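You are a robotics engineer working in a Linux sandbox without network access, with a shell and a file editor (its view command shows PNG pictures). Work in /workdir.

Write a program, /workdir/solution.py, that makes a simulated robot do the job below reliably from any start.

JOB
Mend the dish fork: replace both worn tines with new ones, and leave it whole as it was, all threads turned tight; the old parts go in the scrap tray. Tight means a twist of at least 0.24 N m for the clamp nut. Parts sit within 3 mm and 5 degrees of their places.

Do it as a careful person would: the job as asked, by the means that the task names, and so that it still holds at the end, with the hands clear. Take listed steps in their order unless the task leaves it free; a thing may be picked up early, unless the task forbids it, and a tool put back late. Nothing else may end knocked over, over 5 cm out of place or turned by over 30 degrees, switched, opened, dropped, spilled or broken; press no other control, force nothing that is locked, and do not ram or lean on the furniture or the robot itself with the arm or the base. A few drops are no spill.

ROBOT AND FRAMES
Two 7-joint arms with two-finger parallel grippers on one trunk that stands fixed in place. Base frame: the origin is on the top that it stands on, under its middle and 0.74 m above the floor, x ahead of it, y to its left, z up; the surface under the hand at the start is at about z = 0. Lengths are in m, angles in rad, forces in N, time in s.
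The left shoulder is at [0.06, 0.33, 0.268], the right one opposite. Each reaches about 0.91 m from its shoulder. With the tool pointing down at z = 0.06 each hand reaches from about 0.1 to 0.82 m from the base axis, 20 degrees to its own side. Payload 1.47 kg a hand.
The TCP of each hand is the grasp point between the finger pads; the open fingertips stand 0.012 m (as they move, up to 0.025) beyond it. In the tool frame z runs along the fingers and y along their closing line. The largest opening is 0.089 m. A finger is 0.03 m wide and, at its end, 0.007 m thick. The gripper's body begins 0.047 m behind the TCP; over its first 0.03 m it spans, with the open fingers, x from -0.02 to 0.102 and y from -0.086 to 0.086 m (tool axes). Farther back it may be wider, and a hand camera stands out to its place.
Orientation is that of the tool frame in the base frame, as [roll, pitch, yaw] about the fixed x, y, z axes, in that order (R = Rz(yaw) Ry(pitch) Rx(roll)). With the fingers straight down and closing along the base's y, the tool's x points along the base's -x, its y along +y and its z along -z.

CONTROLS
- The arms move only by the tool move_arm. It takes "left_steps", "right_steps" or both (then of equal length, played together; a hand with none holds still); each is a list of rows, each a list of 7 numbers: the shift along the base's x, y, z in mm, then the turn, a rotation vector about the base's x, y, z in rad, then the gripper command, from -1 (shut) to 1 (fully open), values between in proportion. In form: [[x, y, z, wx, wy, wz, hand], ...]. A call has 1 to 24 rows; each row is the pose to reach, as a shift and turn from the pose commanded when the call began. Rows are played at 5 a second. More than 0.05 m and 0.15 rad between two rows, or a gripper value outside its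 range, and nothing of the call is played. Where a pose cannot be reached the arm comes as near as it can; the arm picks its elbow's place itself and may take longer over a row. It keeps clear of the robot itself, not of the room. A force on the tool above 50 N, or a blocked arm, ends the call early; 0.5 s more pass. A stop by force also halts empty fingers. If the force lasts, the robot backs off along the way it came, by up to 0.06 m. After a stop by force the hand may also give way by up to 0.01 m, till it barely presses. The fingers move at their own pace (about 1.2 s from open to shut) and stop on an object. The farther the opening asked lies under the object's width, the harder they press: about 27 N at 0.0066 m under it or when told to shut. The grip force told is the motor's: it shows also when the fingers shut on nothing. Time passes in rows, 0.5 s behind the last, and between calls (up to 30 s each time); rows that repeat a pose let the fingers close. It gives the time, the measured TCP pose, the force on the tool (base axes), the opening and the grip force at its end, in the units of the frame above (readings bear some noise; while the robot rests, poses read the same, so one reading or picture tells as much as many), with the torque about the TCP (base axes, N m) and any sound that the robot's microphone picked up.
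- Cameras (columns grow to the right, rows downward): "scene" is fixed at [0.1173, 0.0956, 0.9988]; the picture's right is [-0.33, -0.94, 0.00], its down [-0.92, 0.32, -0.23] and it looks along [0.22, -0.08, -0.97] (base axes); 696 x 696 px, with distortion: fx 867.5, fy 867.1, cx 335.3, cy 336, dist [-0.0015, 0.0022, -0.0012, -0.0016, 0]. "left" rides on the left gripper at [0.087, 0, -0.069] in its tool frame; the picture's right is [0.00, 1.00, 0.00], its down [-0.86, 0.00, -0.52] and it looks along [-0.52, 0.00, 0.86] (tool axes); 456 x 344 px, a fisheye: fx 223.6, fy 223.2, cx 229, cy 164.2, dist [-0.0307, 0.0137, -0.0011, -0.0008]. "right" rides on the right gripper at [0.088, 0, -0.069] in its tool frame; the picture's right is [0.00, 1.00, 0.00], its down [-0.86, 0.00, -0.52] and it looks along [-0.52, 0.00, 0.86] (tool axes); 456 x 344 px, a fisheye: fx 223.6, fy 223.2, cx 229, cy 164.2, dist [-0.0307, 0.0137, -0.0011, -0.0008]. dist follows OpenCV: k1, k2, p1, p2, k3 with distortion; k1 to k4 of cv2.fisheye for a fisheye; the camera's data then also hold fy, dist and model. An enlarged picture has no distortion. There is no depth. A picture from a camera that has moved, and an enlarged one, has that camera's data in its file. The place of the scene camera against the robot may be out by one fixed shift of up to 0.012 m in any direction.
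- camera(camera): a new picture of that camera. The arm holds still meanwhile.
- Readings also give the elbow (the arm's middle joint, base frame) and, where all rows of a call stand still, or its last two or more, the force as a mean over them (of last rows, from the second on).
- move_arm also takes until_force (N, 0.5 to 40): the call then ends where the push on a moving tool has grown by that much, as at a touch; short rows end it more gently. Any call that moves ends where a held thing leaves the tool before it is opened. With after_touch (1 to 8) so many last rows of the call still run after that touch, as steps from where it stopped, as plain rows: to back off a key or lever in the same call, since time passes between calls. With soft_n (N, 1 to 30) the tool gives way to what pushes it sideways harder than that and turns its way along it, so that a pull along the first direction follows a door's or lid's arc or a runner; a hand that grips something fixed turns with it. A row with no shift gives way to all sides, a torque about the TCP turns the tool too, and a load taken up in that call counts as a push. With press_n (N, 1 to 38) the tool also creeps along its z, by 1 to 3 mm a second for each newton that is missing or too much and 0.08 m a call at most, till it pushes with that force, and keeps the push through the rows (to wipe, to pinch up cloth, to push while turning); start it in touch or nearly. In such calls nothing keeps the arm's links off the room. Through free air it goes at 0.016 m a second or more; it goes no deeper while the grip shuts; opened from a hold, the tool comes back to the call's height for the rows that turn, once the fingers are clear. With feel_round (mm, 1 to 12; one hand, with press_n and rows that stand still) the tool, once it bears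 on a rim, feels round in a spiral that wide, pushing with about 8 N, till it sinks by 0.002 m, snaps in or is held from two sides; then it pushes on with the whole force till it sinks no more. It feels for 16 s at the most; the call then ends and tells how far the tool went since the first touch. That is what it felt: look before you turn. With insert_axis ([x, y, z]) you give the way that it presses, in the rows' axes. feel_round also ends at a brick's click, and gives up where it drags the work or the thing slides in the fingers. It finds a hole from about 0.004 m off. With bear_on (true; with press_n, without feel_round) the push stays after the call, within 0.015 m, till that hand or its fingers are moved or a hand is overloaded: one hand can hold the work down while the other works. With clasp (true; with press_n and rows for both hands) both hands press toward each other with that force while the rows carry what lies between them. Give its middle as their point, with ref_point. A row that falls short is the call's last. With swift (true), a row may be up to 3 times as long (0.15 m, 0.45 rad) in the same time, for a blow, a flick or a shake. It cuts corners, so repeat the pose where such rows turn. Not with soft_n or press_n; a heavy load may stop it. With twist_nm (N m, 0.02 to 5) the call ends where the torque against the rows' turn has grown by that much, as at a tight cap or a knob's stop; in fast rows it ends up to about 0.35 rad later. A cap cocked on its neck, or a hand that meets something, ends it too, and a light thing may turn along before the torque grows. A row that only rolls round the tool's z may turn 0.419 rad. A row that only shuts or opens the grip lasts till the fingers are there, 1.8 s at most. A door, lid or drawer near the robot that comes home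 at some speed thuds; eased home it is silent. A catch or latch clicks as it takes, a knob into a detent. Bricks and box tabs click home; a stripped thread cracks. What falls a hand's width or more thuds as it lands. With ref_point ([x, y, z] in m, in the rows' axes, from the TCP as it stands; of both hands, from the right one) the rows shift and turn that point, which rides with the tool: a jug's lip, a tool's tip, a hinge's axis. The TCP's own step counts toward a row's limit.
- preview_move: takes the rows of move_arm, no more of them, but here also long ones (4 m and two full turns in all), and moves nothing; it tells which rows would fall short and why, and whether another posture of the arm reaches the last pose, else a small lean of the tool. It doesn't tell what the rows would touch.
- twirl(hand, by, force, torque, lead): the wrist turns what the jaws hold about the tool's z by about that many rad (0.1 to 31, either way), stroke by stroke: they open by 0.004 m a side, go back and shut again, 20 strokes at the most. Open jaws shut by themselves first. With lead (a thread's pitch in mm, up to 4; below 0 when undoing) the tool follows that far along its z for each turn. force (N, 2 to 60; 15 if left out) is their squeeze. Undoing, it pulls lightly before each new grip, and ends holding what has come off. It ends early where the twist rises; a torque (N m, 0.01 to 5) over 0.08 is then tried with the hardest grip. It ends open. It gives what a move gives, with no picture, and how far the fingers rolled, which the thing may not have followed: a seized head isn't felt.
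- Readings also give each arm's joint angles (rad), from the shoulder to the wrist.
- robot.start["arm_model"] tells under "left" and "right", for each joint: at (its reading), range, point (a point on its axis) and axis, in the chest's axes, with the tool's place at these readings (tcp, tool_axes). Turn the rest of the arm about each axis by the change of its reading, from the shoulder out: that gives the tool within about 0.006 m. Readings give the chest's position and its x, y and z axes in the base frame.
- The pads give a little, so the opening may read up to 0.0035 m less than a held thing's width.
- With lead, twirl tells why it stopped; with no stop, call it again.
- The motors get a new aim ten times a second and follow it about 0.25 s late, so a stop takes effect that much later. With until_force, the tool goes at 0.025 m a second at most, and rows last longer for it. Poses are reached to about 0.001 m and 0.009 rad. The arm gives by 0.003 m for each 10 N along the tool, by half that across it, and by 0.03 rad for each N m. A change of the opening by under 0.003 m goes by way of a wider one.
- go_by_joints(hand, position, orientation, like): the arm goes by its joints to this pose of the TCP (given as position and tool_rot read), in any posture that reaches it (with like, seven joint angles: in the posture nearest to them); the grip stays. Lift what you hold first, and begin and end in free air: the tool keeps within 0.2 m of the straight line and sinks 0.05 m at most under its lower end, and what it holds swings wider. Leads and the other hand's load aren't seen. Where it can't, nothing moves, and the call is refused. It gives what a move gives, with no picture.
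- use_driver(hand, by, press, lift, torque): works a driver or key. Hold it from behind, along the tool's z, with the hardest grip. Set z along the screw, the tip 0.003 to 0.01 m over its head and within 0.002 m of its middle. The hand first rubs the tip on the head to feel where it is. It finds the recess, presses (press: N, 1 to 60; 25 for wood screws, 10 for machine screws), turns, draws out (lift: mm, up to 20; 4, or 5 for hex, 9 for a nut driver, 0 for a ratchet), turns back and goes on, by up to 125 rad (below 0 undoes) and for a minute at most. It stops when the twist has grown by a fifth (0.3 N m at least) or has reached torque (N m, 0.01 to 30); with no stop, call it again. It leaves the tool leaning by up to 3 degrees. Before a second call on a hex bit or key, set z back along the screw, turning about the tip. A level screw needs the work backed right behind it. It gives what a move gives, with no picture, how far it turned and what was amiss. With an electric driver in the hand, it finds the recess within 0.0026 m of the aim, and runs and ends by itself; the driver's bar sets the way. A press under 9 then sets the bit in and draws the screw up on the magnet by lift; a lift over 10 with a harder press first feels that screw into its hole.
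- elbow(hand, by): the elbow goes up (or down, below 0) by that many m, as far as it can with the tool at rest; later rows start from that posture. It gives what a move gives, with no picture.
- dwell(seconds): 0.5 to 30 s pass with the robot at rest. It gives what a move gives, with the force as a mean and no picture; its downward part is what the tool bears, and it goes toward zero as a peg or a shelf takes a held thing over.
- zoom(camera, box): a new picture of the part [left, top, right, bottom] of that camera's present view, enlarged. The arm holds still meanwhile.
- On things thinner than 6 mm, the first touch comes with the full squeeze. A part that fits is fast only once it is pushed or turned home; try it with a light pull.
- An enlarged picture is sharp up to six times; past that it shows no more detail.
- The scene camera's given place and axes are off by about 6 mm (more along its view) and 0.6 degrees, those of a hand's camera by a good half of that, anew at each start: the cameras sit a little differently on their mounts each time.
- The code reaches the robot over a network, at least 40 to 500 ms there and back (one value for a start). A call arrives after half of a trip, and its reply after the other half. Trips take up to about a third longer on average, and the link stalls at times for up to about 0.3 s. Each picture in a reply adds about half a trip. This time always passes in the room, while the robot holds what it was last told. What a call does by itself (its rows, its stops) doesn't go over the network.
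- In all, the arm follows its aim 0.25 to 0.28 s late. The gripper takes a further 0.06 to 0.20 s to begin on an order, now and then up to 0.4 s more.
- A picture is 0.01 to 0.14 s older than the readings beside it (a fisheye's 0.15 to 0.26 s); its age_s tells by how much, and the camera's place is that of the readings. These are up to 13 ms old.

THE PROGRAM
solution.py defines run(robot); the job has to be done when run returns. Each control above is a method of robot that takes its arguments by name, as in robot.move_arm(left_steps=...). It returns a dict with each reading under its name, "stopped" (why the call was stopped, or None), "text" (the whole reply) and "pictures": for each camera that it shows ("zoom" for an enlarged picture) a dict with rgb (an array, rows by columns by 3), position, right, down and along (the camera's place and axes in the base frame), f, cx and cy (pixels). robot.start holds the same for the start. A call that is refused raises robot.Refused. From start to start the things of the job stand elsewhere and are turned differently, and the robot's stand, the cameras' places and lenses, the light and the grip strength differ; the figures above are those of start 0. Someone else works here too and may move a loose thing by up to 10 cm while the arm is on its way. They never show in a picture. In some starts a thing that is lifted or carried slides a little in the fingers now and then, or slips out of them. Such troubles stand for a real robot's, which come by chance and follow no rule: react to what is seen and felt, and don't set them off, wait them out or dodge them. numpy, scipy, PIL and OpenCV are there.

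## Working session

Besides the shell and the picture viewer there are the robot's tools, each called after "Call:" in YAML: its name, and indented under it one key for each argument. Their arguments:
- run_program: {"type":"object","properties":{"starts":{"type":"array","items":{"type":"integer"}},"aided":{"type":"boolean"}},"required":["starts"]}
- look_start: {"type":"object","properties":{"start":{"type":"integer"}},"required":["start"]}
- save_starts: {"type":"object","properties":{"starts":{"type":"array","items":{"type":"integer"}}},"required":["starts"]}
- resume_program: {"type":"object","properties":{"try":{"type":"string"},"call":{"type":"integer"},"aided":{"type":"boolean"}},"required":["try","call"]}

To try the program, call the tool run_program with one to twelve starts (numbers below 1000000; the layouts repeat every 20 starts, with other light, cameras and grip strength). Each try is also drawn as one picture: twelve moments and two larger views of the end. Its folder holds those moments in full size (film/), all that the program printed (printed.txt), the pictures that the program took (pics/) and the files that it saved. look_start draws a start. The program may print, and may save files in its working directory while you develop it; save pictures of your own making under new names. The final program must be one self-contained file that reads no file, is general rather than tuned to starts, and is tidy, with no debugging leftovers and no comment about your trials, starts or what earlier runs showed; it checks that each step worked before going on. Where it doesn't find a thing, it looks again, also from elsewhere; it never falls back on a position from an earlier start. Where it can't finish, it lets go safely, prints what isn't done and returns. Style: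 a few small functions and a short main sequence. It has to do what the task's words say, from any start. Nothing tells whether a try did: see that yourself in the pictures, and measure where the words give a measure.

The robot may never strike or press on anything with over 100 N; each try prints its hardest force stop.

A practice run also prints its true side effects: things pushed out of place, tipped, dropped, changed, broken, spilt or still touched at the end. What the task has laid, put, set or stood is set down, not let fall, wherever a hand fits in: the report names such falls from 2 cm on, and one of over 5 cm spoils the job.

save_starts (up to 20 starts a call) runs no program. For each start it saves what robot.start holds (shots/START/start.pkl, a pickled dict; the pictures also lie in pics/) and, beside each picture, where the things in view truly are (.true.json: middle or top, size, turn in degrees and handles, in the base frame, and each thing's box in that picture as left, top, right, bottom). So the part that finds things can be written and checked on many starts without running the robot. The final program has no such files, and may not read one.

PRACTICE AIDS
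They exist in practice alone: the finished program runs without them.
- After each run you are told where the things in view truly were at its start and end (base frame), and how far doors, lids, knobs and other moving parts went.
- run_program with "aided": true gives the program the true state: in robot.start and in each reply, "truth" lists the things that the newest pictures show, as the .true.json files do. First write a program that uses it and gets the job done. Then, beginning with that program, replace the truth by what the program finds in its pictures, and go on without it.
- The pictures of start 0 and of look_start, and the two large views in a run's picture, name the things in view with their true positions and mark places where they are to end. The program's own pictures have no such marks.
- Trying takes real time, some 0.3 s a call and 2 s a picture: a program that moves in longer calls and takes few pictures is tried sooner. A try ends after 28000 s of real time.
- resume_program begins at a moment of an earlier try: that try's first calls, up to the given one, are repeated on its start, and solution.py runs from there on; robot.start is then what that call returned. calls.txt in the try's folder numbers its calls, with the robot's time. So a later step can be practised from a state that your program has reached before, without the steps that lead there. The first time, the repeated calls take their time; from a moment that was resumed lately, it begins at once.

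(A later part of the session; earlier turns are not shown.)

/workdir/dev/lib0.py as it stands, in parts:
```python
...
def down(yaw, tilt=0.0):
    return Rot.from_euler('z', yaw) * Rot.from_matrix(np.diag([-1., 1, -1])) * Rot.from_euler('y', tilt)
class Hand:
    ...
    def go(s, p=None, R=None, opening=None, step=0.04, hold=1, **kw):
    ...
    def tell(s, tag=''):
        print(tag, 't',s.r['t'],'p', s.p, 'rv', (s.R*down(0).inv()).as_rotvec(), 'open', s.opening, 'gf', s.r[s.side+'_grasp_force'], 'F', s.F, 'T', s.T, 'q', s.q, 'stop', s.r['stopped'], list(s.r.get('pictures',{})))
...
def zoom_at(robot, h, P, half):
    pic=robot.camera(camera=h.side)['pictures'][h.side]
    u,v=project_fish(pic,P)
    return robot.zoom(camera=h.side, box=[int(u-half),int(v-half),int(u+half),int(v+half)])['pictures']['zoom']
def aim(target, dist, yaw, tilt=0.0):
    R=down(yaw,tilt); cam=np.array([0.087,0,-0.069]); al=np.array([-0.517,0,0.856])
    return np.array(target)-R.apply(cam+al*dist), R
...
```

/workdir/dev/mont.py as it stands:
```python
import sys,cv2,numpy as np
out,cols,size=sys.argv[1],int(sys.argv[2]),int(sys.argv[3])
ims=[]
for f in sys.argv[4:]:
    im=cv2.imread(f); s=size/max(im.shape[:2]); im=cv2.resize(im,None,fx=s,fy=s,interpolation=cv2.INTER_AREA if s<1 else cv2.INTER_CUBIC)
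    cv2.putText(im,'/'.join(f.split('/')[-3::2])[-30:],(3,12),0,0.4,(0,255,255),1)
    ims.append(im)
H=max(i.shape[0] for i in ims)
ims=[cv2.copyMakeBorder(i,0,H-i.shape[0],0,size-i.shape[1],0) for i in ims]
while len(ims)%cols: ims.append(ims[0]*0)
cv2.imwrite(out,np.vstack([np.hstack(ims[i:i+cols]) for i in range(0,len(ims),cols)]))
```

Call:
resume_program:
  try: "008_start0"
  call: 83

```text
start 0: the program ran to its end; ended at 378 s after 54 calls; force stops 3, the hardest at 65 N; side effects: none; picture: runs/009_start0/film.png
truly, at the start (base frame, m): new tine middle [0.381, 0.048, 0.009], turned -82.0 degrees; new tine middle [0.437, 0.018, 0.009], turned 87.0 degrees; fork hood middle [0.296, -0.1, 0.065], turned -90.0 degrees; worn tine middle [0.27, -0.011, 0.053], turned -90.0 degrees; worn tine middle [0.322, -0.011, 0.053], turned -90.0 degrees; scrap tray top [0.356, 0.259, 0.004], turned -86.0 degrees; scrap tray middle [0.356, 0.259, 0.015], turned -86.0 degrees; leaflet middle [0.625, -0.03, 0.133], turned -90.0 degrees
truly, at the end (base frame, m): new tine middle [0.381, 0.048, 0.009], turned -82.0 degrees; new tine middle [0.437, 0.018, 0.009], turned 87.0 degrees; clamp plate middle [0.296, -0.1, 0.062], turned -90.0 degrees; clamp nut middle [0.399, -0.19, 0.009], turned 164.0 degrees; fork hood middle [0.299, -0.27, 0.028], turned -90.0 degrees; worn tine middle [0.27, -0.011, 0.053], turned -90.0 degrees; worn tine middle [0.319, -0.011, 0.053], turned -88.0 degrees; scrap tray top [0.356, 0.259, 0.004], turned -86.0 degrees; number tag middle [0.271, -0.56, 0.024], turned 0.0 degrees; leaflet middle [0.625, -0.03, 0.133], turned -90.0 degrees; tag holder middle [0.271, -0.56, 0.01], turned -90.0 degrees; scrap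 tray middle [0.356, 0.259, 0.015], turned -86.0 degrees; thumb nut middle [0.356, -0.51, 0.009], turned 90.0 degrees; tag reader middle [0.356, -0.575, 0.008], turned -86.0 degrees; stop pin middle [0.361, -0.45, 0.011], turned 90.0 degrees; thumb nut middle [0.416, -0.51, 0.009], turned 90.0 degrees
d [0. 0. 0.] 1.37 350.6
cmd [-0.  0. -9.  0.  0.  0.] err mm [ 0.5 -0.3  0.7] mrad [-1.  0.  0.] 0.98 351.7
cmd [-0.  0. -6.  0.  0.  0.] err mm [0.3 0.  0.8] mrad [-1.  0.  0.] 0.81 352.8
cmd [-0.  0. -3.  0.  0.  0.] err mm [0.5 0.1 1.5] mrad [0. 0. 0.] 0.86 354.0
cmd [-0.  0.  0.  0.  0.  0.] err mm [0.4 0.1 0.4] mrad [0. 0. 0.] 0.83 355.1
cmd [-0.     0.     0.     0.     0.     0.004] err mm [0.4 0.1 0.4] mrad [ 0.  0. -4.] 1.16 356.2
cmd [-0.     0.     0.     0.     0.     0.008] err mm [0.4 0.1 0.3] mrad [0. 0. 1.] 1.1 357.4
cmd [-0.     0.     0.     0.     0.     0.012] err mm [0.4 0.1 0.3] mrad [ 0.  0. -3.] 1.07 358.5
cmd [-0.     0.     0.     0.     0.     0.016] err mm [0.4 0.1 0.3] mrad [ 0. -0.  2.] 1.07 359.6
cmd [-0.     0.     0.     0.     0.     0.012] err mm [0.2 0.2 1.4] mrad [ 0.  0. -3.] 1.06 360.7
cmd [-0.     0.     0.     0.     0.     0.008] err mm [0.2 0.2 1.4] mrad [0. 0. 1.] 0.98 361.9
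cmd [-0.     0.     0.     0.     0.     0.004] err mm [0.2 0.2 1.4] mrad [0. 0. 5.] 1.1 363.0
cmd [-0.  0.  0.  0.  0.  0.] err mm [0.2 0.2 1.3] mrad [0. 0. 0.] 0.9 364.1
cmd [-0.     0.     0.     0.004  0.     0.   ] err mm [0.2 0.2 1.3] mrad [-4.  0.  0.] 1.03 365.3
cmd [-0.     0.     0.     0.008  0.     0.   ] err mm [0.1 0.  1.3] mrad [-1. -2. -0.] 0.94 366.4
cmd [-0.     0.     0.     0.012  0.     0.   ] err mm [0.2 0.1 1.3] mrad [-5. -2. -0.] 1.59 367.6
cmd [-0.     0.     0.     0.008  0.     0.   ] err mm [0.2 0.1 1.3] mrad [-1. -2. -0.] 0.81 368.7
cmd [-0.     0.     0.     0.004  0.     0.   ] err mm [0.3 0.3 1.3] mrad [-4.  0.  0.] 1.21 369.9
cmd [-0.  0.  0.  0.  0.  0.] err mm [0.3 0.2 1.3] mrad [0. 0. 0.] 1.1 371.0
cmd [ -0.   0. -20.   0.   0.   0.] err mm [0.1 0.1 1. ] mrad [0. 0. 0.] 1.92 374.0
cmd [ -0.   0. -20.   0.   0.   0.] err mm [0.1 0.1 1. ] mrad [0. 0. 0.] 2.14 376.5
cmd [-0.  0.  0.  0.  0.  0.] err mm [ 0.2 -0.5  0.9] mrad [-2.  0.  0.] 1.14 377.7
{'stopped': None, 'text': 'every row is in reach', 'every row is in reach': '', 'pictures': {}}
{'stopped': None, 'text': 'left hand would fall short: row 1 (row 1: joint 4 at its end (1 is at the shoulder); short by 0.094 m and 0.0 rad; no clear posture reaches the last pose from here)', 'left hand would fall short': 'row 1 (row 1: joint 4 at its end (1 is at the shoulder); short by 0.094 m and 0.0 rad; no clear posture reaches the last pose from here)', 'pictures': {}}
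{'stopped': None, 'text': 'every row is in reach', 'every row is in reach': '', 'pictures': {}}
```

```bash
cd /workdir; cat runs/009_start0/printed.txt | cut -c1-1200
```

```text
cmd [0. 0. 0. 0. 0. 0.] err mm [0.1 0.  0. ] mrad [0. 0. 0.] 1.68 319.2
cmd [0. 0. 0. 0. 0. 0.] err mm [0.1 0.  0. ] mrad [0. 0. 0.] 1.68 321.0
cmd [0.3 0.  0.  0.  0.  0. ] err mm [-0.2  0.   0. ] mrad [0. 0. 0.] 1.24 322.1
cmd [0.6 0.  0.  0.  0.  0. ] err mm [ 0.4 -0.3  0.1] mrad [0. 0. 0.] 1.23 323.2
cmd [0.9 0.  0.  0.  0.  0. ] err mm [ 0.  -0.3  0.1] mrad [0. 0. 0.] 1.22 324.4
cmd [1.2 0.  0.  0.  0.  0. ] err mm [-0.3 -0.3  0.1] mrad [0. 0. 0.] 1.26 325.5
cmd [1.5 0.  0.  0.  0.  0. ] err mm [-0.6 -0.3  0.1] mrad [0. 0. 0.] 1.16 326.7
cmd [1.8 0.  0.  0.  0.  0. ] err mm [0.6 0.2 1.1] mrad [0. 0. 0.] 1.21 327.8
cmd [1.5 0.  0.  0.  0.  0. ] err mm [0.8 0.2 1. ] mrad [0. 0. 0.] 1.21 328.9
cmd [1.2 0.  0.  0.  0.  0. ] err mm [-0.4 -0.4  1.2] mrad [0. 0. 0.] 2.1 330.1
cmd [0.9 0.  0.  0.  0.  0. ] err mm [ 0.  -0.4  1.2] mrad [0. 0. 0.] 1.35 331.2
cmd [0.6 0.  0.  0.  0.  0. ] err mm [-0.5  0.   0.8] mrad [0. 0. 0.] 1.17 332.3
cmd [0.3 0.  0.  0.  0.  0. ] err mm [-0.2  0.   0.8] mrad [0. 0. 0.] 1.19 333.4
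cmd [-0.  0.  0.  0.  0.  0.] err mm [0.2 0.1 0.8] mrad [0. 0. 0.] 1.25 334.6
cmd [-0.   0.5  0.   0.   0.   0. ] err mm [ 0.2 -0.5  0.8] mrad [0. 0. 0.] 1.23 335.8
cmd [-0.  1.  0.  0.  0.  0.] err mm [0.4 0.  0.9] mrad [0. 0. 0.] 1.15 336.9
cmd [-0.   1.5  0.   0.   0.   0. ] err mm [ 0.4 -0.5  0.9] mrad [0. 0. 0.] 1.16 338.1
cmd [-0.  2.  0.  0.  0.  0.] err mm [-0.4  0.4  0.8] mrad [0. 0. 0.] 1.2 339.2
cmd [-0.   1.5  0.   0.   0.   0. ] err mm [0.  0.  0.8] mrad [0. 0. 0.] 1.18 340.4
cmd [-0.  1.  0.  0.  0.  0.] err mm [-0.2 -0.5  0.8] mrad [0. 0. 0.] 1.13 341.5
cmd [-0.   0.5  0.   0.   0.   0. ] err mm [-0.2  0.   0.7] mrad [0. 0. 0.] 1.13 342.6
cmd [-0.  0.  0.  0.  0.  0.] err mm [-0.7 -0.4  0.8] mrad [0. 0. 0.] 1.16 343.8
cmd [-0.  0. -3.  0.  0.  0.] err mm [-0.3  0.1  0.8] mrad [0. 0. 0.] 1.14 344.9
cmd [-0.  0. -6.  0.  0.  0.] err mm [0.2 0.4 0.9] mrad [0. 0. 0.] 0.78 346.0
cmd [-0.  0. -9.  0.  0.  0.] err mm [0.  0.5 0.8] mrad [0. 0. 0.] 0.78 347.1
cmd [ -0.   0. -12.   0.   0.   0.] err mm [0.6 0.4 0.7] mrad [0. 0. 0.] 1.62 348.3
cmd [ -0.   0. -15.   0.   0.   0.] err mm [0.3 0.3 0.6] mrad [0. 0. 0.] 0.96 349.4
cmd [ -0.   0. -12.   0.   0.   0.] err mm [0.2 0.2 1. ] mrad [0. 0. 0.] 1.37 350.6
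cmd [-0.  0. -9.  0.  0.  0.] err mm [ 0.5 -0.3  0.7] mrad [-1.  0.  0.] 0.98 351.7
cmd [-0.  0. -6.  0.  0.  0.] err mm [0.3 0.  0.8] mrad [-1.  0.  0.] 0.81 352.8
cmd [-0.  0. -3.  0.  0.  0.] err mm [0.5 0.1 1.5] mrad [0. 0. 0.] 0.86 354.0
cmd [-0.  0.  0.  0.  0.  0.] err mm [0.4 0.1 0.4] mrad [0. 0. 0.] 0.83 355.1
cmd [-0.     0.     0.     0.     0.     0.004] err mm [0.4 0.1 0.4] mrad [ 0.  0. -4.] 1.16 356.2
cmd [-0.     0.     0.     0.     0.     0.008] err mm [0.4 0.1 0.3] mrad [0. 0. 1.] 1.1 357.4
cmd [-0.     0.     0.     0.     0.     0.012] err mm [0.4 0.1 0.3] mrad [ 0.  0. -3.] 1.07 358.5
cmd [-0.     0.     0.     0.     0.     0.016] err mm [0.4 0.1 0.3] mrad [ 0. -0.  2.] 1.07 359.6
cmd [-0.     0.     0.     0.     0.     0.012] err mm [0.2 0.2 1.4] mrad [ 0.  0. -3.] 1.06 360.7
cmd [-0.     0.     0.     0.     0.     0.008] err mm [0.2 0.2 1.4] mrad [0. 0. 1.] 0.98 361.9
cmd [-0.     0.     0.     0.     0.     0.004] err mm [0.2 0.2 1.4] mrad [0. 0. 5.] 1.1 363.0
cmd [-0.  0.  0.  0.  0.  0.] err mm [0.2 0.2 1.3] mrad [0. 0. 0.] 0.9 364.1
cmd [-0.     0.     0.     0.004  0.     0.   ] err mm [0.2 0.2 1.3] mrad [-4.  0.  0.] 1.03 365.3
cmd [-0.     0.     0.     0.008  0.     0.   ] err mm [0.1 0.  1.3] mrad [-1. -2. -0.] 0.94 366.4
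cmd [-0.     0.     0.     0.012  0.     0.   ] err mm [0.2 0.1 1.3] mrad [-5. -2. -0.] 1.59 367.6
cmd [-0.     0.     0.     0.008  0.     0.   ] err mm [0.2 0.1 1.3] mrad [-1. -2. -0.] 0.81 368.7
cmd [-0.     0.     0.     0.004  0.     0.   ] err mm [0.3 0.3 1.3] mrad [-4.  0.  0.] 1.21 369.9
cmd [-0.  0.  0.  0.  0.  0.] err mm [0.3 0.2 1.3] mrad [0. 0. 0.] 1.1 371.0
cmd [ -0.   0. -20.   0.   0.   0.] err mm [0.1 0.1 1. ] mrad [0. 0. 0.] 1.92 374.0
cmd [ -0.   0. -20.   0.   0.   0.] err mm [0.1 0.1 1. ] mrad [0. 0. 0.] 2.14 376.5
cmd [-0.  0.  0.  0.  0.  0.] err mm [ 0.2 -0.5  0.9] mrad [-2.  0.  0.] 1.14 377.7
{'stopped': None, 'text': 'every row is in reach', 'every row is in reach': '', 'pictures': {}}
{'stopped': None, 'text': 'left hand would fall short: row 1 (row 1: joint 4 at its end (1 is at the shoulder); short by 0.094 m and 0.0 rad; no clear posture reaches the last pose from here)', 'left hand would fall short': 'row 1 (row 1: joint 4 at its end (1 is at the shoulder); short by 0.094 m and 0.0 rad; no clear posture reaches the last pose from here)', 'pictures': {}}
{'stopped': None, 'text': 'every row is in reach', 'every row is in reach': '', 'pictures': {}}
```

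```bash
cd /workdir; python3 -c "
import pickle,numpy as np,cv2
ims=[]
for i in range(20):
    d=pickle.load(open(f'shots/{i}/start.pkl','rb'))
    im=d['pictures']['left']['rgb'][:230].copy(); cv2.putText(im,str(i),(5,20),0,0.6,(255,255,0),2); ims.append(cv2.resize(im,None,fx=.75,fy=.75,interpolation=cv2.INTER_AREA))
    p=d['pictures']['left']
    print(i,d['left_position'],d['left_tool_rot'],d['left_joint angles'][6],d['right_position'],d['chest position'],d['arm_model']['left']['point'][0],p['f'],p['cx'],p['cy'],np.round(p['position']-d['left_position'],4), d['left_opening'])
cv2.imwrite('tmp/a.png',np.vstack([np.hstack(ims[i:i+4]) for i in range(0,20,4)])[:,:,::-1])
"
```

```text
0 [0.4152, 0.2052, 0.316] [3.141, 0.0, -3.14] -2.377 [0.3681, -0.1334, 0.3756] [-0.0, -0.0001, 0.2678] [0.06, 0.33, 0.0] 223.6 229.0 164.2 [-0.0864 -0.0002  0.0691] 0.0888
1 [0.4182, 0.1984, 0.312] [-3.142, 0.0, -3.14] -2.381 [0.3748, -0.1142, 0.3718] [-0.0001, -0.0001, 0.2679] [0.06, 0.33, 0.0] 223.6 229.0 164.2 [-0.0866  0.0005  0.0691] 0.0888
2 [0.3972, 0.2373, 0.309] [-3.142, 0.0, 3.142] -2.745 [0.3698, -0.129, 0.3054] [0.0001, -0.0001, 0.2681] [0.06, 0.33, 0.0] 223.6 229.0 164.2 [-0.0871  0.0004  0.0689] 0.0888
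3 [0.4089, 0.2167, 0.3077] [-3.141, 0.002, -3.14] -2.367 [0.3781, -0.1025, 0.2995] [-0.0001, -0.0002, 0.268] [0.06, 0.33, 0.0] 223.6 229.0 164.2 [-0.0869 -0.0006  0.0687] 0.0887
4 [0.3661, 0.526, 0.3068] [-3.142, 0.0, -3.141] 2.496 [0.4627, 0.0055, 0.3439] [-0.0, -0.0, 0.2678] [0.06, 0.33, 0.0] 223.6 229.0 164.2 [-0.0868  0.0005  0.0689] 0.089
5 [0.3758, 0.3881, 0.33] [-3.142, 0.0, -3.142] 2.686 [0.3886, 0.0474, 0.3085] [0.0, -0.0002, 0.2679] [0.06, 0.33, 0.0] 223.6 229.0 164.2 [-0.0871  0.0005  0.0692] 0.0889
6 [0.3946, 0.2421, 0.3117] [-3.141, 0.002, -3.14] -2.349 [0.3793, -0.0969, 0.2924] [-0.0001, -0.0, 0.268] [0.06, 0.33, 0.0] 223.6 229.0 164.2 [-0.0864 -0.0008  0.069 ] 0.089
7 [0.4314, 0.3888, 0.313] [3.14, 0.0, 3.142] 2.869 [0.434, -0.33, 0.313] [0.0001, 0.0001, 0.268] [0.06, 0.33, 0.0] 223.6 229.0 164.2 [-0.0862 -0.0007  0.0692] 0.0886
8 [0.37, 0.5493, 0.3847] [3.142, 0.0, -3.142] 2.466 [0.3881, 0.0521, 0.3429] [0.0001, 0.0, 0.2679] [0.06, 0.33, 0.0] 223.6 229.0 164.2 [-0.0865 -0.0008  0.0693] 0.0889
9 [0.3247, 0.33, 0.3569] [3.141, 0.0, -3.141] -2.553 [0.4339, -0.33, 0.3572] [0.0001, 0.0001, 0.2679] [0.06, 0.33, 0.0] 223.6 229.0 164.2 [-0.0859  0.0002  0.069 ] 0.0889
10 [0.393, 0.2441, 0.3308] [-3.142, 0.0, 3.141] -2.758 [0.3717, -0.1236, 0.3756] [0.0001, 0.0001, 0.268] [0.06, 0.33, 0.0] 223.6 229.0 164.2 [-0.0859 -0.0002  0.0691] 0.0888
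11 [0.3451, 0.1849, 0.3736] [-3.141, 0.0, -3.141] -2.403 [0.3765, -0.1082, 0.358] [0.0, -0.0, 0.2679] [0.06, 0.33, 0.0] 223.6 229.0 164.2 [-0.0862  0.0005  0.069 ] 0.0887
12 [0.3473, 0.181, 0.3309] [-3.141, 0.0, 3.142] -2.407 [0.3582, -0.1583, 0.3653] [-0.0, -0.0, 0.2682] [0.06, 0.33, 0.0] 223.6 229.0 164.2 [-0.0865 -0.0005  0.0693] 0.0887
13 [0.3507, 0.3018, 0.3708] [-3.141, 0.0, -3.141] -2.52 [0.3893, -0.0414, 0.3375] [-0.0, -0.0001, 0.2681] [0.06, 0.33, 0.0] 223.6 229.0 164.2 [-0.0863 -0.0004  0.0692] 0.0889
14 [0.3653, 0.4809, 0.3758] [-3.141, 0.0, 3.142] 2.581 [0.4561, 0.0792, 0.2843] [0.0, 0.0, 0.2679] [0.06, 0.33, 0.0] 223.6 229.0 164.2 [-0.0872  0.0005  0.0693] 0.0889
15 [0.3364, 0.2003, 0.3664] [-3.142, 0.0, 3.142] -2.499 [0.3663, -0.1389, 0.3573] [0.0001, 0.0, 0.2679] [0.06, 0.33, 0.0] 223.6 229.0 164.2 [-0.0871  0.0004  0.0694] 0.0887
16 [0.3889, 0.4495, 0.3469] [-3.142, 0.0, -3.141] 2.532 [0.3902, 0.0321, 0.3087] [0.0, 0.0001, 0.268] [0.06, 0.33, 0.0] 223.6 229.0 164.2 [-0.0866  0.0006  0.0688] 0.0891
17 [0.4402, 0.4997, 0.2979] [3.141, 0.0, 3.141] 2.723 [0.4556, 0.0808, 0.2944] [-0.0001, -0.0001, 0.2679] [0.06, 0.33, 0.0] 223.6 229.0 164.2 [-0.0875 -0.0001  0.0692] 0.0888
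18 [0.3719, 0.1238, 0.3624] [3.142, 0.0, 3.142] -2.47 [0.3699, -0.1286, 0.3616] [-0.0, 0.0, 0.2679] [0.06, 0.33, 0.0] 223.6 229.0 164.2 [-0.0875  0.0001  0.0689] 0.089
19 [0.3964, 0.2387, 0.3518] [3.141, 0.002, -3.14] -2.354 [0.3736, -0.1179, 0.3281] [-0.0001, -0.0001, 0.268] [0.06, 0.33, 0.0] 223.6 229.0 164.2 [-0.0868 -0.0005  0.0691] 0.0886
```

View /workdir/tmp/a.png

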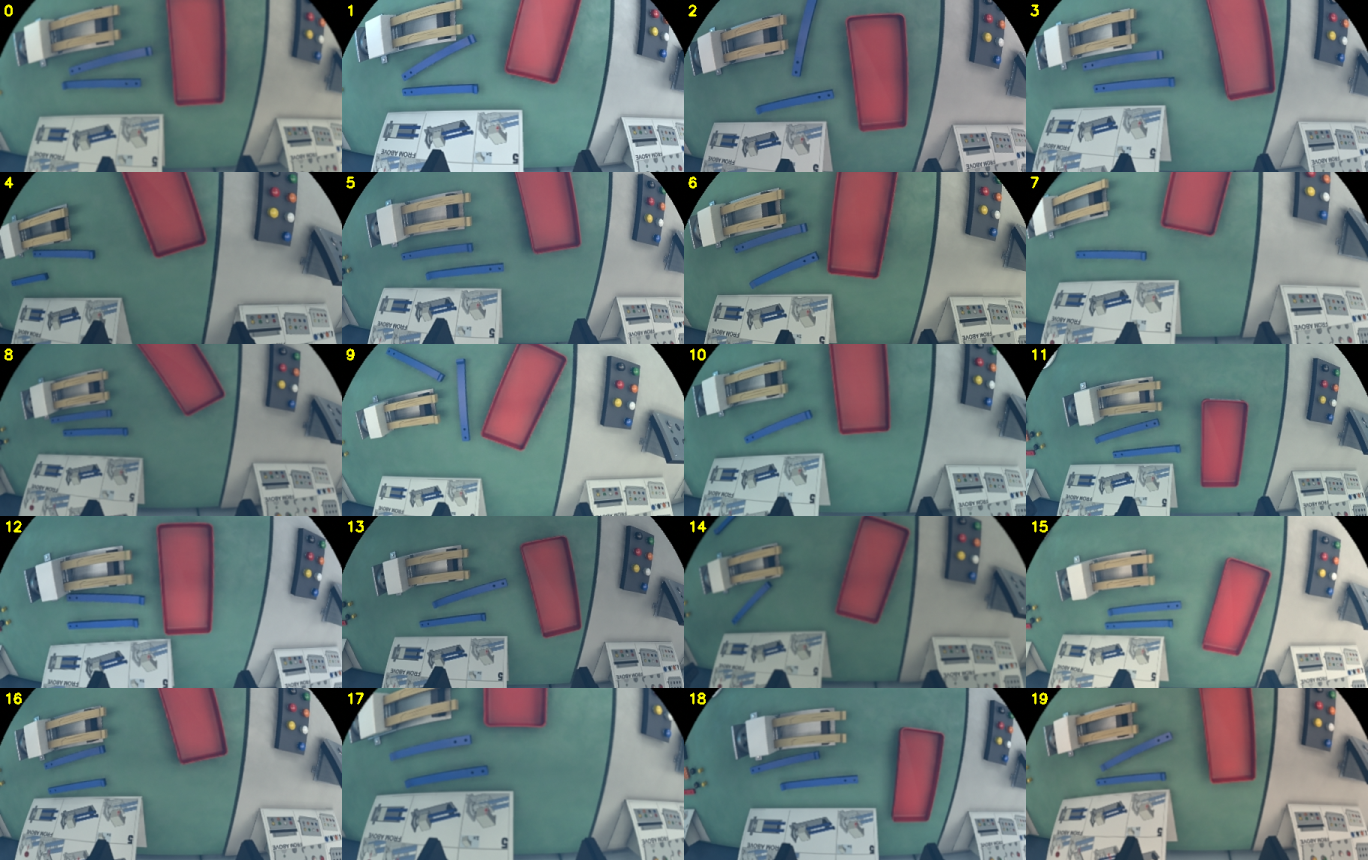

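```bash
cd /workdir; cat > dev/ortho.py <<'EOF'
import json,cv2,numpy as np,sys
def load(f):
    d=json.load(open(f.replace('.png','.json'))); d={k:(np.array(v) if isinstance(v,list) else v) for k,v in d.items()}
    d['rgb']=cv2.imread(f)[:,:,::-1].copy(); return d
def proj(p,P):
    d=P-p['position']; x,y,z=d@p['right'],d@p['down'],d@p['along']
    if p.get('model')=='fisheye':
        r=np.hypot(x,y)+1e-12; th=np.arctan2(r,z); k=p['dist']; s=th*(1+k[0]*th**2+k[1]*th**4+k[2]*th**6+k[3]*th**8)/r
    else: s=1/z
    return np.stack([p['cx']+p['f']*x*s,p['cy']+p.get('fy',p['f'])*y*s],-1)
def ortho(p,z,c,hu,hv,res):
    U,V=np.meshgrid(np.arange(hu[0],hu[1],res),np.arange(hv[0],hv[1],res))
    P=np.stack([c[0]+V,c[1]+U,U*0+z],-1); q=proj(p,P).astype(np.float32)
    im=cv2.remap(p['rgb'],q[...,0],q[...,1],cv2.INTER_CUBIC)[:,:,::-1].copy()
    for u in np.arange(-0.3,0.3,0.01):
        x=int(round((u-hu[0])/res)); cv2.line(im,(x,0),(x,8),(0,255,255)); 
        if round(u*100)%2==0: cv2.putText(im,str(round(u*1000)),(x-10,20),0,0.35,(0,255,255))
        y=int(round((u-hv[0])/res)); cv2.line(im,(0,y),(8,y),(0,255,255))
        if round(u*100)%2==0: cv2.putText(im,str(round(u*1000)),(10,y+4),0,0.35,(0,255,255))
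    return im
EOF
cat > dev/e7.py <<'EOF'
def run(robot):
    L=Hand(robot,'left'); Rr=Hand(robot,'right')
    Rr.go([0.25,-0.55,0.35])
    for tgt,dist,yaw,tilt,half in [((0.296,-0.1,0.04),0.25,0,0.5,80),((0.296,0.03,0.04),0.25,0,0.5,80),((0.296,-0.05,0.04),0.25,0,0,110),((0.296,-0.1,0.04),0.25,1.57,0.5,80),((0.296,0.03,0.04),0.25,1.57,0.,110),((0.296,-0.1,0.04),0.25,3.14,0,80),((0.296,0.03,0.04),0.25,3.14,0,80),((0.296,-0.08,0.04),0.25,4.5,0.,80),((0.296,0.06,0.04),0.25,4.5,0.,80),((0.356,0.259,0.0),0.3,1.57,0.3,120),((0.41,0.03,0.0),0.22,1.57,0.3,120)]:
        p,R=aim(tgt,dist,yaw,tilt)
        L.go(p,R,hold=3); L.tell()
        zoom_at(robot,L,tgt,half)
    L.go([0.3,0.1,0.25],down(0),0.036); 
    Rr.go([0.40,-0.2,0.3],down(0.0)); 
    p=np.array([0.3,0.1,0.32])
    pic=robot.camera(camera='scene')
    R=down(np.pi/2,-0.9); Rr.go(p-R.apply(np.array([0.087,0,-0.069])+0.35*np.array([-0.517,0,0.856])),R,hold=3); Rr.tell(); L.tell()
    zoom_at(robot,Rr,p,100)
    L.go(None,down(np.pi/2),hold=3); L.tell(); zoom_at(robot,Rr,p,100)
    L.go(None,down(np.pi/2),0.089,hold=8); L.tell(); zoom_at(robot,Rr,p,100)
EOF
cat dev/lib0.py dev/e7.py > solution.py
```

```text
(no output)
```

Call:
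run_program:
  starts: [0]

```text
start 0: the program ran to its end; ended at 65 s after 47 calls; force stops 0; side effects: none; picture: runs/010_start0/film.png
truly, at the start (base frame, m): new tine middle [0.381, 0.048, 0.009], turned -82.0 degrees; new tine middle [0.437, 0.018, 0.009], turned 87.0 degrees; fork hood middle [0.296, -0.1, 0.065], turned -90.0 degrees; worn tine middle [0.27, -0.011, 0.053], turned -90.0 degrees; worn tine middle [0.322, -0.011, 0.053], turned -90.0 degrees; scrap tray top [0.356, 0.259, 0.004], turned -86.0 degrees; scrap tray middle [0.356, 0.259, 0.015], turned -86.0 degrees; leaflet middle [0.625, -0.03, 0.133], turned -90.0 degrees
truly, at the end (base frame, m): new tine middle [0.381, 0.048, 0.009], turned -82.0 degrees; new tine middle [0.437, 0.018, 0.009], turned 87.0 degrees; fork hood middle [0.296, -0.1, 0.065], turned -90.0 degrees; worn tine middle [0.27, -0.011, 0.053], turned -90.0 degrees; worn tine middle [0.322, -0.011, 0.053], turned -90.0 degrees; scrap tray top [0.356, 0.259, 0.004], turned -86.0 degrees; scrap tray middle [0.356, 0.259, 0.015], turned -86.0 degrees; leaflet middle [0.625, -0.03, 0.133], turned -90.0 degrees
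 [ 1.689  0.276 -1.11   1.983  0.494  1.515 -2.751] stop None []
 t 11.9 p [ 0.2538 -0.0503  0.1845] rv [-0.0036 -0.002   0.0006] open 0.0888 gf 0.0 F [0.7 0.2 0.1] T [0.01 0.01 0.05] q [ 2.019 -0.148 -0.894  2.274 -0.141  0.962 -1.93 ] stop None []
 t 16.7 p [ 0.2958 -0.0678  0.1881] rv [-0.3873  0.3936  1.5359] open 0.0888 gf 0.1 F [0.2 0.1 0.2] T [-0.01  0.01 -0.02] q [ 1.758 -0.269 -0.789  2.532  0.248  0.403 -0.831] stop None []
 t 19.6 p [ 0.2965 -0.0118  0.1849] rv [-0.0013 -0.0012  1.5616] open 0.0888 gf 0.2 F [ 0.4 -0.6 -0.7] T [0.04 0.04 0.02] q [ 1.583 -0.155 -0.6    2.311 -0.108  0.96  -0.529] stop None []
 t 24.2 p [ 0.3379 -0.0999  0.1844] rv [ 0.0031  0.0025 -3.1416] open 0.0888 gf 0.1 F [ 0.2  0.1 -0.3] T [ 0.01  0.01 -0.01] q [ 1.602  0.223 -0.648  1.946  0.154  1.023  0.885] stop None []
 t 27.1 p [0.3376 0.0295 0.1855] rv [-0.0031  0.0006  3.1416] open 0.0888 gf 0.1 F [0.5 0.7 0. ] T [0.   0.02 0.03] q [ 1.583 -0.202 -0.731  2.33  -0.166  0.969  0.956] stop None []
 t 31.5 p [ 0.306  -0.0384  0.1845] rv [-0.0022 -0.0009 -1.7836] open 0.0888 gf 0.1 F [ 0.5  0.2 -1.2] T [0.01 0.01 0.  ] q [ 1.492 -0.045 -0.506  2.218 -0.024  0.962  2.36 ] stop None []
 t 34.4 p [0.3043 0.1015 0.1861] rv [ 0.0022 -0.0064 -1.7836] open 0.0888 gf 0.0 F [-0.4 -1.   0.2] T [-0.03  0.03  0.  ] q [ 1.379 -0.503 -0.586  2.564 -0.319  1.025  2.377] stop None []
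 t 41.8 p [0.3566 0.2485 0.1991] rv [-0.2362  0.2377  1.5555] open 0.0888 gf 0.0 F [ 0.5  0.3 -0.4] T [0.01 0.   0.02] q [ 1.461 -1.459 -1.063  2.595 -0.908  1.477 -0.583] stop None []
 t 45.0 p [0.41   0.0406 0.1217] rv [-0.2351  0.233   1.563 ] open 0.0888 gf 0.0 F [-0.3 -0.1  0.1] T [-0.02  0.01  0.02] q [ 2.244 -1.197 -1.492  2.328 -1.192  1.077 -0.171] stop None []
 t 56.1 p [ 0.3028 -0.14    0.3873] rv [ 0.6665 -0.6922  1.4125] open 0.0887 gf 0.1 F [ 0.1 -1.5  0.3] T [ 0.01 -0.01  0.01] q [ 2.208 -2.025 -0.532  2.498 -1.005  1.653 -3.061] stop None []
 t 49.3 p [0.3    0.1001 0.2499] rv [-0.0016  0.002  -0.0004] open 0.0356 gf 0.2 F [ 0.8 -0.2 -0.6] T [-0.02 -0.02 -0.01] q [ 2.29  -1.278 -0.949  2.339 -0.916  1.77  -1.492] stop None []
 t 60.8 p [0.3    0.0996 0.2502] rv [ 0.0028 -0.0003  1.5706] open 0.0356 gf 0.0 F [0.1 0.2 0.1] T [-0.03  0.04  0.02] q [ 2.028 -0.962 -0.92   2.374 -0.71   1.504 -0.131] stop None []
 t 64.0 p [0.3    0.0996 0.2501] rv [ 0.0028 -0.0003  1.5706] open 0.0887 gf 0.0 F [-0.4  0.2 -0.1] T [-0.01  0.01 -0.02] q [ 2.028 -0.962 -0.922  2.374 -0.71   1.504 -0.131] stop None []
```

```bash
cd /workdir; python3 dev/mont.py tmp/a.png 4 342 $(ls runs/010_start0/pics/*zoom.png | sed -n '1,3p;5,7p;9,14p');  ls runs/010_start0/pics/*zoom.png | xargs -n1 basename | tr '\n' ' '
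```

```text
005_zoom.png 008_zoom.png 012_zoom.png 015_zoom.png 019_zoom.png 023_zoom.png 026_zoom.png 030_zoom.png 033_zoom.png 038_zoom.png 041_zoom.png 049_zoom.png 053_zoom.png 056_zoom.png 
```

View /workdir/tmp/a.png

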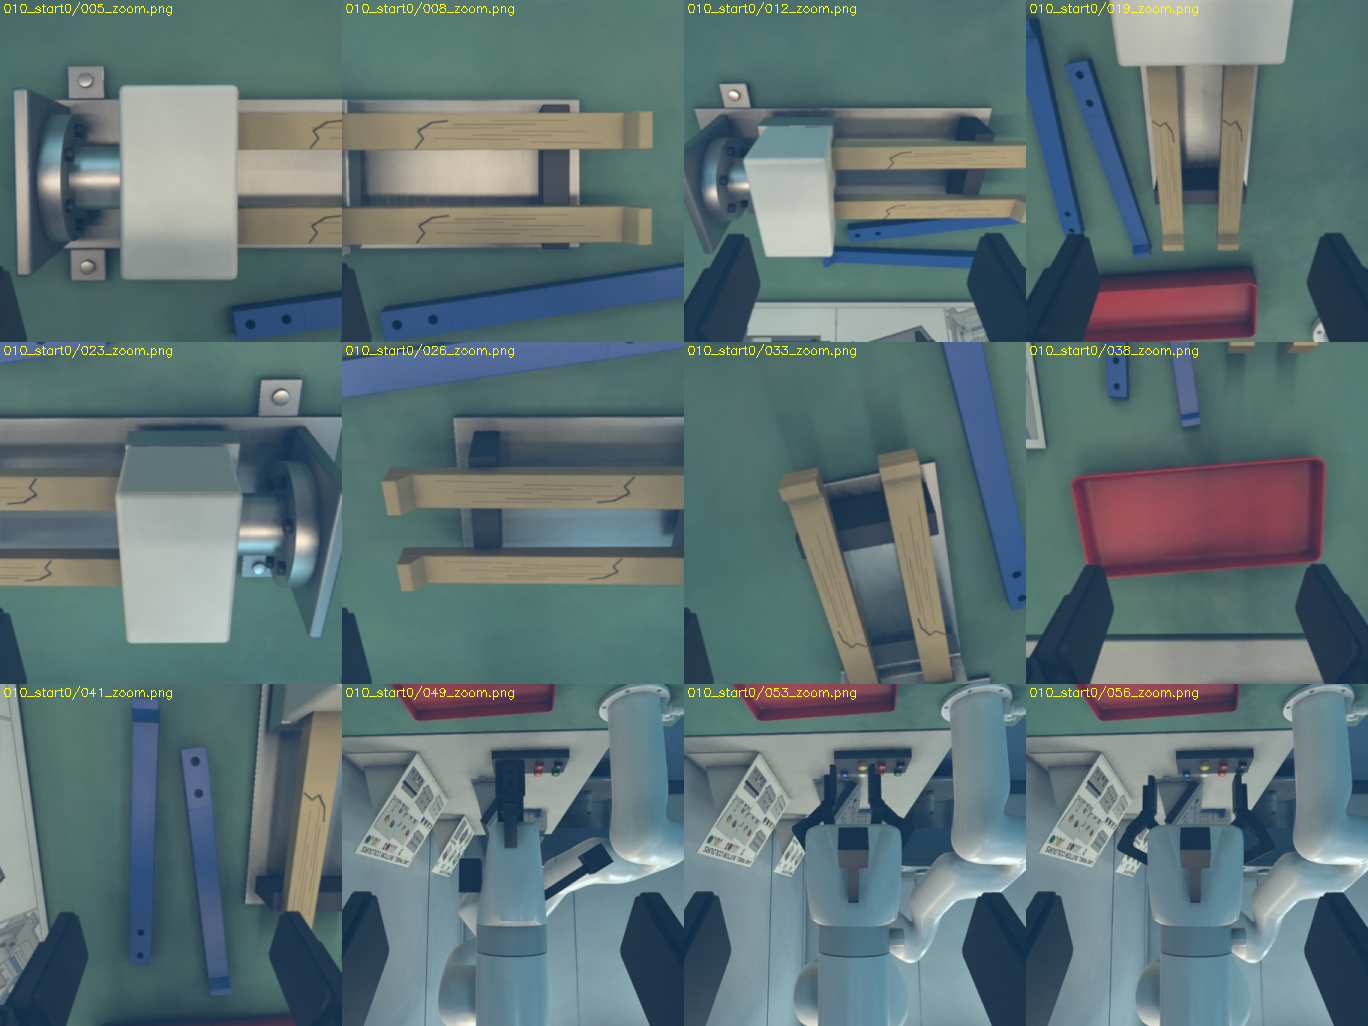

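```bash
cd /workdir; python3 - <<'EOF'
import sys; sys.path.insert(0,'dev')
from ortho import *
def side(p,o,ax,res=0.0005):
    U,V=np.meshgrid(np.arange(-0.12,0.12,res),np.arange(-0.04,0.14,res))
    P=o+U[...,None]*ax+V[...,None]*np.array([0,0,1]); q=proj(p,P).astype(np.float32)
    im=cv2.remap(p['rgb'],q[...,0],q[...,1],cv2.INTER_CUBIC)[:,:,::-1].copy()
    im=cv2.convertScaleAbs(im,alpha=1.6)
    for u in range(-120,120,20):
        cv2.line(im,((u+120)*2,0),((u+120)*2,360),(0,160,160)); cv2.putText(im,str(u),((u+120)*2+1,10),0,0.35,(0,255,255))
    for v in range(-40,140,20):
        cv2.line(im,(0,(v+40)*2),(480,(v+40)*2),(0,160,160)); cv2.putText(im,str(v),(0,(v+40)*2-2),0,0.35,(0,255,255))
    return im[:360,:480]
o=np.array([0.3,0.1,0.25])
a=[side(load(f'runs/010_start0/pics/{n}_zoom.png'),o,np.array([1,0,0])) for n in ('049','053','056')]
c=(0.296,-0.1)
b=[ortho(load('runs/010_start0/pics/012_zoom.png'),0.005,c,(-0.11,0.25),(-0.09,0.09),0.0005)[:360,:720],ortho(load('runs/010_start0/pics/008_zoom.png'),0.05,c,(-0.11,0.25),(-0.09,0.09),0.0005)[:360,:720]]
cv2.imwrite('tmp/a.png',np.vstack([np.hstack(a),np.hstack(b)]))
EOF
```

```text
(no output)
```

View /workdir/tmp/a.png

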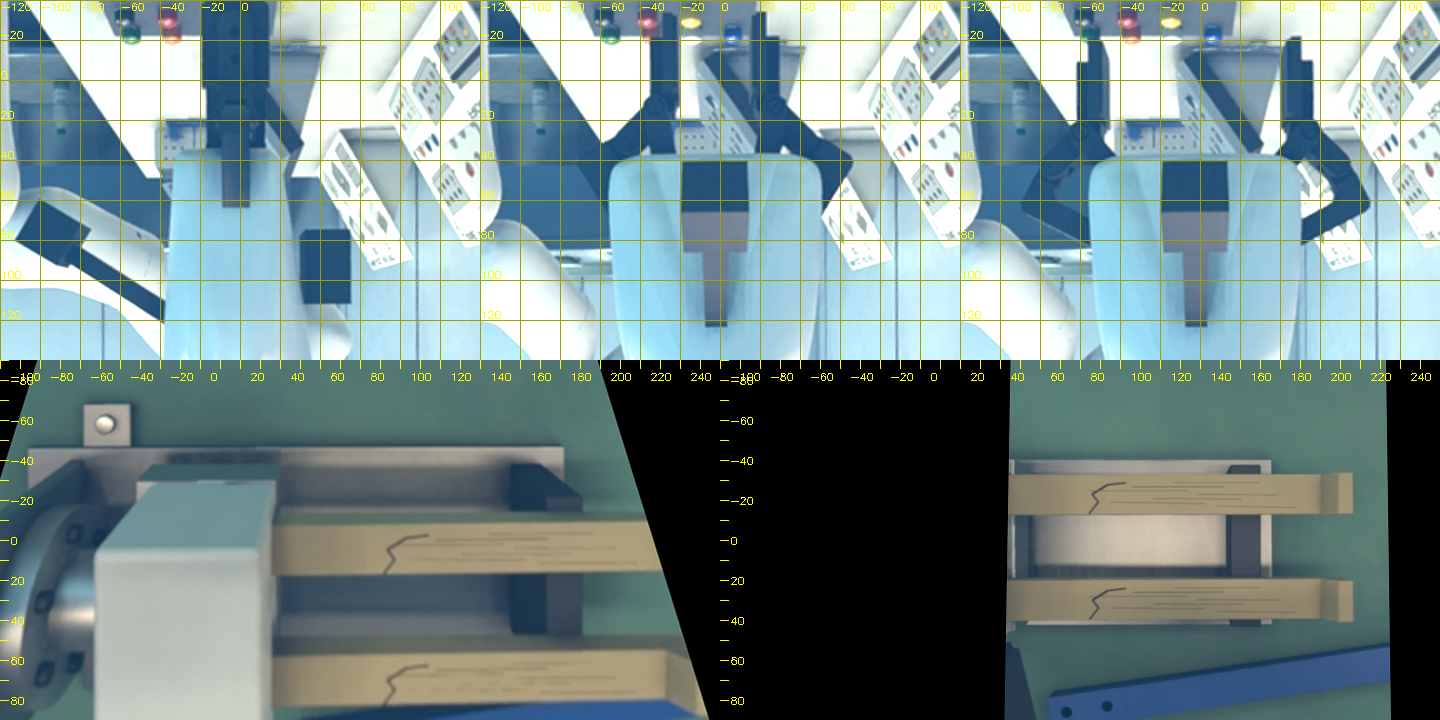

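```bash
cd /workdir; cat > dev/ba.py <<'EOF'
import sys,glob; sys.path.insert(0,'dev')
from ortho import load
import numpy as np,cv2
from scipy.spatial.transform import Rotation as Rot
from scipy.optimize import least_squares
from scipy.ndimage import map_coordinates
np.set_printoptions(precision=2,suppress=True,linewidth=170)
def prj(p,fix,P):
    R=np.column_stack([p['right'],p['down'],p['along']]); c=p['position']+R@fix[:3]*1e-3; R=R@Rot.from_rotvec(fix[3:6]*1e-3).as_matrix()
    d=(P-c)@R; return np.stack([p['cx']+p['f']*d[...,0]/d[...,2],p['cy']+p['f']*d[...,1]/d[...,2]],-1),c
def box_edges(lo,hi,n):
    out=[]
    for a in range(3):
        b,c=(a+1)%3,(a+2)%3
        for sb in (0,1):
            for sc in (0,1):
                for t in (np.arange(n[a])+0.5)/n[a]*0.9+0.05:
                    P=np.zeros(3); P[a]=lo[a]+t*(hi[a]-lo[a]); P[b]=(lo,hi)[sb][b]; P[c]=(lo,hi)[sc][c]
                    out.append(np.r_[P,np.eye(3)[a],np.eye(3)[b]*(2*sb-1),np.eye(3)[c]*(2*sc-1)])
    return np.array(out)
def circle(x,y,z,r,n=20):
    a=np.arange(n)*2*np.pi/n; o=a*0
    return np.stack([x+r*np.cos(a),y+r*np.sin(a),z+o,-np.sin(a),np.cos(a),o,o,o,o+1,o,o,o+1],1)
D0=dict(b0=-97,b1=170,bv=47,bz=5,t0=-69,t1=-46,tv=69,tz=5,r0=143,r1=158,rv=42,rz=45,k0=-78,k1=-72,kv=45,kz=93,l0=-27.5,l1=27.5,lv=45.5,lz=37,s0=-23,s1=23,sv=41,sz=45,
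  h0=-27.5,h1=27.5,hv=45.5,hz=93,p0=-21,p1=21,pv=38,pz=67,pr=3.2,pu=12,pw=26,py=0,px=0,sr=4,st=79,qz=64,qr=1.3,qu=12,qw=26,fyaw=0)
names=list(D0)
def model(D,stage):
    g=lambda k,z0,z1=None:((D[k+'0'],-D[k+'v'],z0),(D[k+'1'],D[k+'v'],D[k+'z']))
    B=[(g('b',0),(40,14,0)),(g('t',0),(6,40,0)),(g('r',5),(4,14,5)),(g('k',5),(0,16,10)),(g('l',5),(10,16,5))]
    occ=[((-72,-36,10),(-55,36,80)),((-55,-18,28),(-27,18,64)),((-22,-37,45),(202,-15,62)),((-22,15,45),(202,37,62))]
    C=[]
    if stage=='hood': B.append((g('h',37),(10,16,8)))
    else:
        B.append((g('s',37),(10,16,0)))
        occ[2:]=[((-22,-37,45),(202,-15,56)),((-22,15,45),(202,37,56))]
        if stage in('nut','plate'):
            B.append((((D['px']-D['p1'],D['py']-D['pv'],57),(D['px']+D['p1'],D['py']+D['pv'],D['pz'])),(10,16,2)))
            C+=[circle(D['px']+a*D['pu'],D['py']+b*D['pw'],D['pz'],D['pr']) for a in(-1,1) for b in(-1,1)]
        if stage=='nut': occ.append(((-16,-16,67),(16,16,84)))
        else: C.append(circle(0,0,D['st'],D['sr']))
        if stage=='bare': C+=[circle(a*D['qu'],b*D['qw'],D['qz'],D['qr'],10) for a in(-1,1) for b in(-1,1)]
    E=np.vstack([box_edges(np.array(b[0][0],float),np.array(b[0][1],float),b[1]) for b in B]+C)
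    return E,[b[0] for b in B]+occ
def W(D):
    return Rot.from_euler('z',np.pi/2+D['fyaw']*1e-3).as_matrix(),np.array([0.296,-0.1,0])
def visible(E,boxes,c):
    d=c-E[:,:3]; v=((d*E[:,6:9]).sum(1)>0)|((d*E[:,9:]).sum(1)>0)
    u=d/np.linalg.norm(d,axis=1)[:,None]
    for lo,hi in boxes:
        a=(np.array(lo)+0.1-E[:,:3])/u; b=(np.array(hi)-0.1-E[:,:3])/u
        t0=np.minimum(a,b).max(1); t1=np.maximum(a,b).min(1); v&=~((t1>t0)&(t1>0))
    v&=E[:,2]>0.5
    v&=~((abs(E[:,2]-5)<0.6)&(abs(E[:,1])<46)&(E[:,0]>-90)&(E[:,0]<165))
    return v
S=[(f,'hood') for f in sorted(glob.glob('runs/003_start0/pics/*zoom.png'))+sorted(glob.glob('runs/010_start0/pics/*zoom.png'))[:9]]+[(f,'nut') for f in sorted(glob.glob('runs/004_start0/pics/*zoom.png'))]+[('runs/008_start0/pics/083_zoom.png','plate'),('runs/008_start0/pics/103_zoom.png','bare'),('runs/008_start0/pics/107_zoom.png','bare')]
V=[load(f) for f,_ in S]
for p in V: p['im']=cv2.GaussianBlur(np.sqrt(p['rgb'].astype(np.float32)/255),(0,0),0.8)
def match(p,fix,D,stage,L):
    E,boxes=model(D,stage); R,o=W(D); P=E[:,:3]@R.T*1e-3+o
    q,c=prj(p,fix,P); t=prj(p,fix,P+E[:,3:6]@R.T*1e-4)[0]-q; n=np.stack([-t[:,1],t[:,0]],1); n/=np.linalg.norm(n,axis=1)[:,None]
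    v=visible(E,boxes,(c-o)@R*1e3)&(q>4).all(1)&(q<452).all(1)
    s=np.arange(-L*2,L*2+.1,0.25); G=(q[:,None]+s[None,:,None]*n[:,None]).astype(np.float32)
    pr=cv2.remap(p['im'],G[...,0],G[...,1],cv2.INTER_CUBIC,borderMode=cv2.BORDER_REPLICATE)
    g=np.linalg.norm(pr[:,4:]-pr[:,:-4],axis=2); s=s[2:-2]
    pk=np.zeros_like(g,bool); pk[:,1:-1]=(g[:,1:-1]>=g[:,2:])&(g[:,1:-1]>g[:,:-2])
    sc=g*pk*np.exp(-(s/L)**2); i=sc.argmax(1); k=np.arange(len(i)); v&=sc[k,i]>0.006
    return v,q+s[i][:,None]*n,n,np.minimum(g[k,i]/0.03,1)
x=np.r_[np.zeros(6),[D0[k] for k in names]].astype(float); x0=x.copy()
for it,L in enumerate((12,10,8,6,5,4,3,2.5,2,2)):
    D=dict(zip(names,x[6:])); M=[match(p,x[:6],D,st,L) for p,(_,st) in zip(V,S)]
    def res(x,split=False):
        D=dict(zip(names,x[6:])); R,o=W(D); E={st:model(D,st)[0] for st in('hood','nut','plate','bare')}
        r=[((prj(p,x[:6],E[st][v,:3]@R.T*1e-3+o)[0]-q[v])*n[v]).sum(1)*w[v] for p,(_,st),(v,q,n,w) in zip(V,S,M)]
        if split: return r
        return np.concatenate(r+[(x[6:]-x0[6:])*(3 if it<2 else 0.2),[(D['pz']-67)*20,(D['l0']+D['l1'])*20]])
    x=least_squares(res,x,loss='cauchy',f_scale=L/6,max_nfev=6,x_scale='jac').x
    print(L,x[:6],np.median(abs(res(x))))
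print({k:round(float(v),1) for k,v in zip(names,x[6:])})
print(np.array([np.median(abs(r)) for r in res(x,True)]))
D=dict(zip(names,x[6:])); ims=[]
for p,(_,st),(v,q,n,w) in zip(V,S,M):
    R,o=W(D); E=model(D,st)[0]; u=prj(p,x[:6],E[v,:3]@R.T*1e-3+o)[0]; im=p['rgb'][:,:,::-1].copy()
    for a,b in zip(u,q[v]): cv2.circle(im,tuple(np.round(a*16).astype(int)),12,(0,255,0) if np.hypot(*(a-b))<1 else (0,0,255),-1,cv2.LINE_AA,4)
    ims.append(im)
    def r1(d): return ((prj(p,x[:6]+np.r_[d,0,0,0],E[v,:3]@R.T*1e-3+o)[0]-q[v])*n[v]).sum(1)*w[v]
    print(st,least_squares(r1,np.zeros(3),loss='cauchy',f_scale=0.3).x,end='; ')
cv2.imwrite('tmp/a.png',np.vstack([np.hstack([ims[i] for i in g]) for g in((0,6,10),(13,18,19))]))
EOF
time python3 dev/ba.py
```

```text
12 [-1.06 -0.64  0.68  2.65 -4.59  3.53] 2.5077766750105845
10 [-1.01  0.41 -7.38 11.21 -8.5   2.9 ] 1.2063464898765976
8 [-3.07 -2.07 -3.06  2.24 -0.41  3.6 ] 0.7177965067793797
6 [-3.43 -2.31 -2.72  1.62  0.92  3.44] 0.6312262661340979
5 [-3.5  -2.39 -2.62  1.41  1.16  3.26] 0.5798786722950677
4 [-3.49 -2.38 -2.63  1.47  1.14  3.27] 0.5366556946018972
3 [-3.55 -2.5  -2.5   1.08  1.35  3.21] 0.4920893011164552
2.5 [-3.56 -2.58 -2.39  0.79  1.47  3.04] 0.47445286719560176
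2 [-3.59 -2.55 -2.36  0.94  1.59  3.15] 0.481246850746256
2 [-3.56 -2.56 -2.4   0.97  1.47  3.18] 0.466115947156455
{'b0': -99.6, 'b1': 169.9, 'bv': 49.5, 'bz': 3.9, 't0': -71.6, 't1': -48.3, 'tv': 71.5, 'tz': 4.0, 'r0': 142.5, 'r1': 157.8, 'rv': 41.8, 'rz': 44.5, 'k0': -75.9, 'k1': -75.9, 'kv': 45.7, 'kz': 91.0, 'l0': -33.6, 'l1': 27.7, 'lv': 45.3, 'lz': 35.8, 's0': -23.7, 's1': 23.3, 'sv': 43.8, 'sz': 43.6, 'h0': -27.2, 'h1': 27.5, 'hv': 45.5, 'hz': 91.4, 'p0': -21.0, 'p1': 22.6, 'pv': 40.0, 'pz': 63.2, 'pr': 1.6, 'pu': 12.3, 'pw': 26.8, 'py': -1.1, 'px': -1.0, 'sr': 3.6, 'st': 79.1, 'qz': 62.6, 'qr': 1.2, 'qu': 12.0, 'qw': 25.9, 'fyaw': -1.3}
[0.23 0.7  0.71 0.78 0.25 0.24 0.49 0.7  0.28 0.49 0.2  0.53 0.23 0.47 0.71 0.75 0.51 0.54 0.4  0.28]
hood [-0.    0.01 -0.2 ]; hood [ 0.28 -0.2   0.4 ]; hood [-0.49  0.16  0.09]; hood [-0.33 -0.14 -1.22]; hood [-0.06 -0.06  0.1 ]; hood [-0.13  0.09 -0.22]; hood [0.2  0.1  0.33]; hood [0.01 0.39 0.12]; hood [ 0.19  0.11 -0.09]; hood [0.14 0.07 0.1 ]; hood [-0.25 -0.6   2.75]; hood [-0.1   0.3  -0.52]; hood [-0.1  -0.02 -0.52]; nut [0.08 0.02 0.13]; nut [-0.09 -0.17  0.37]; nut [ 0.15 -0.    0.36]; nut [-0.28  0.05  0.11]; plate [-0.   -0.08 -0.28]; bare [-0.   -0.   -0.15]; bare [-0.08 -0.02  0.02]; 
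real	9m38.527s
user	9m31.987s
sys	0m0.939s
```

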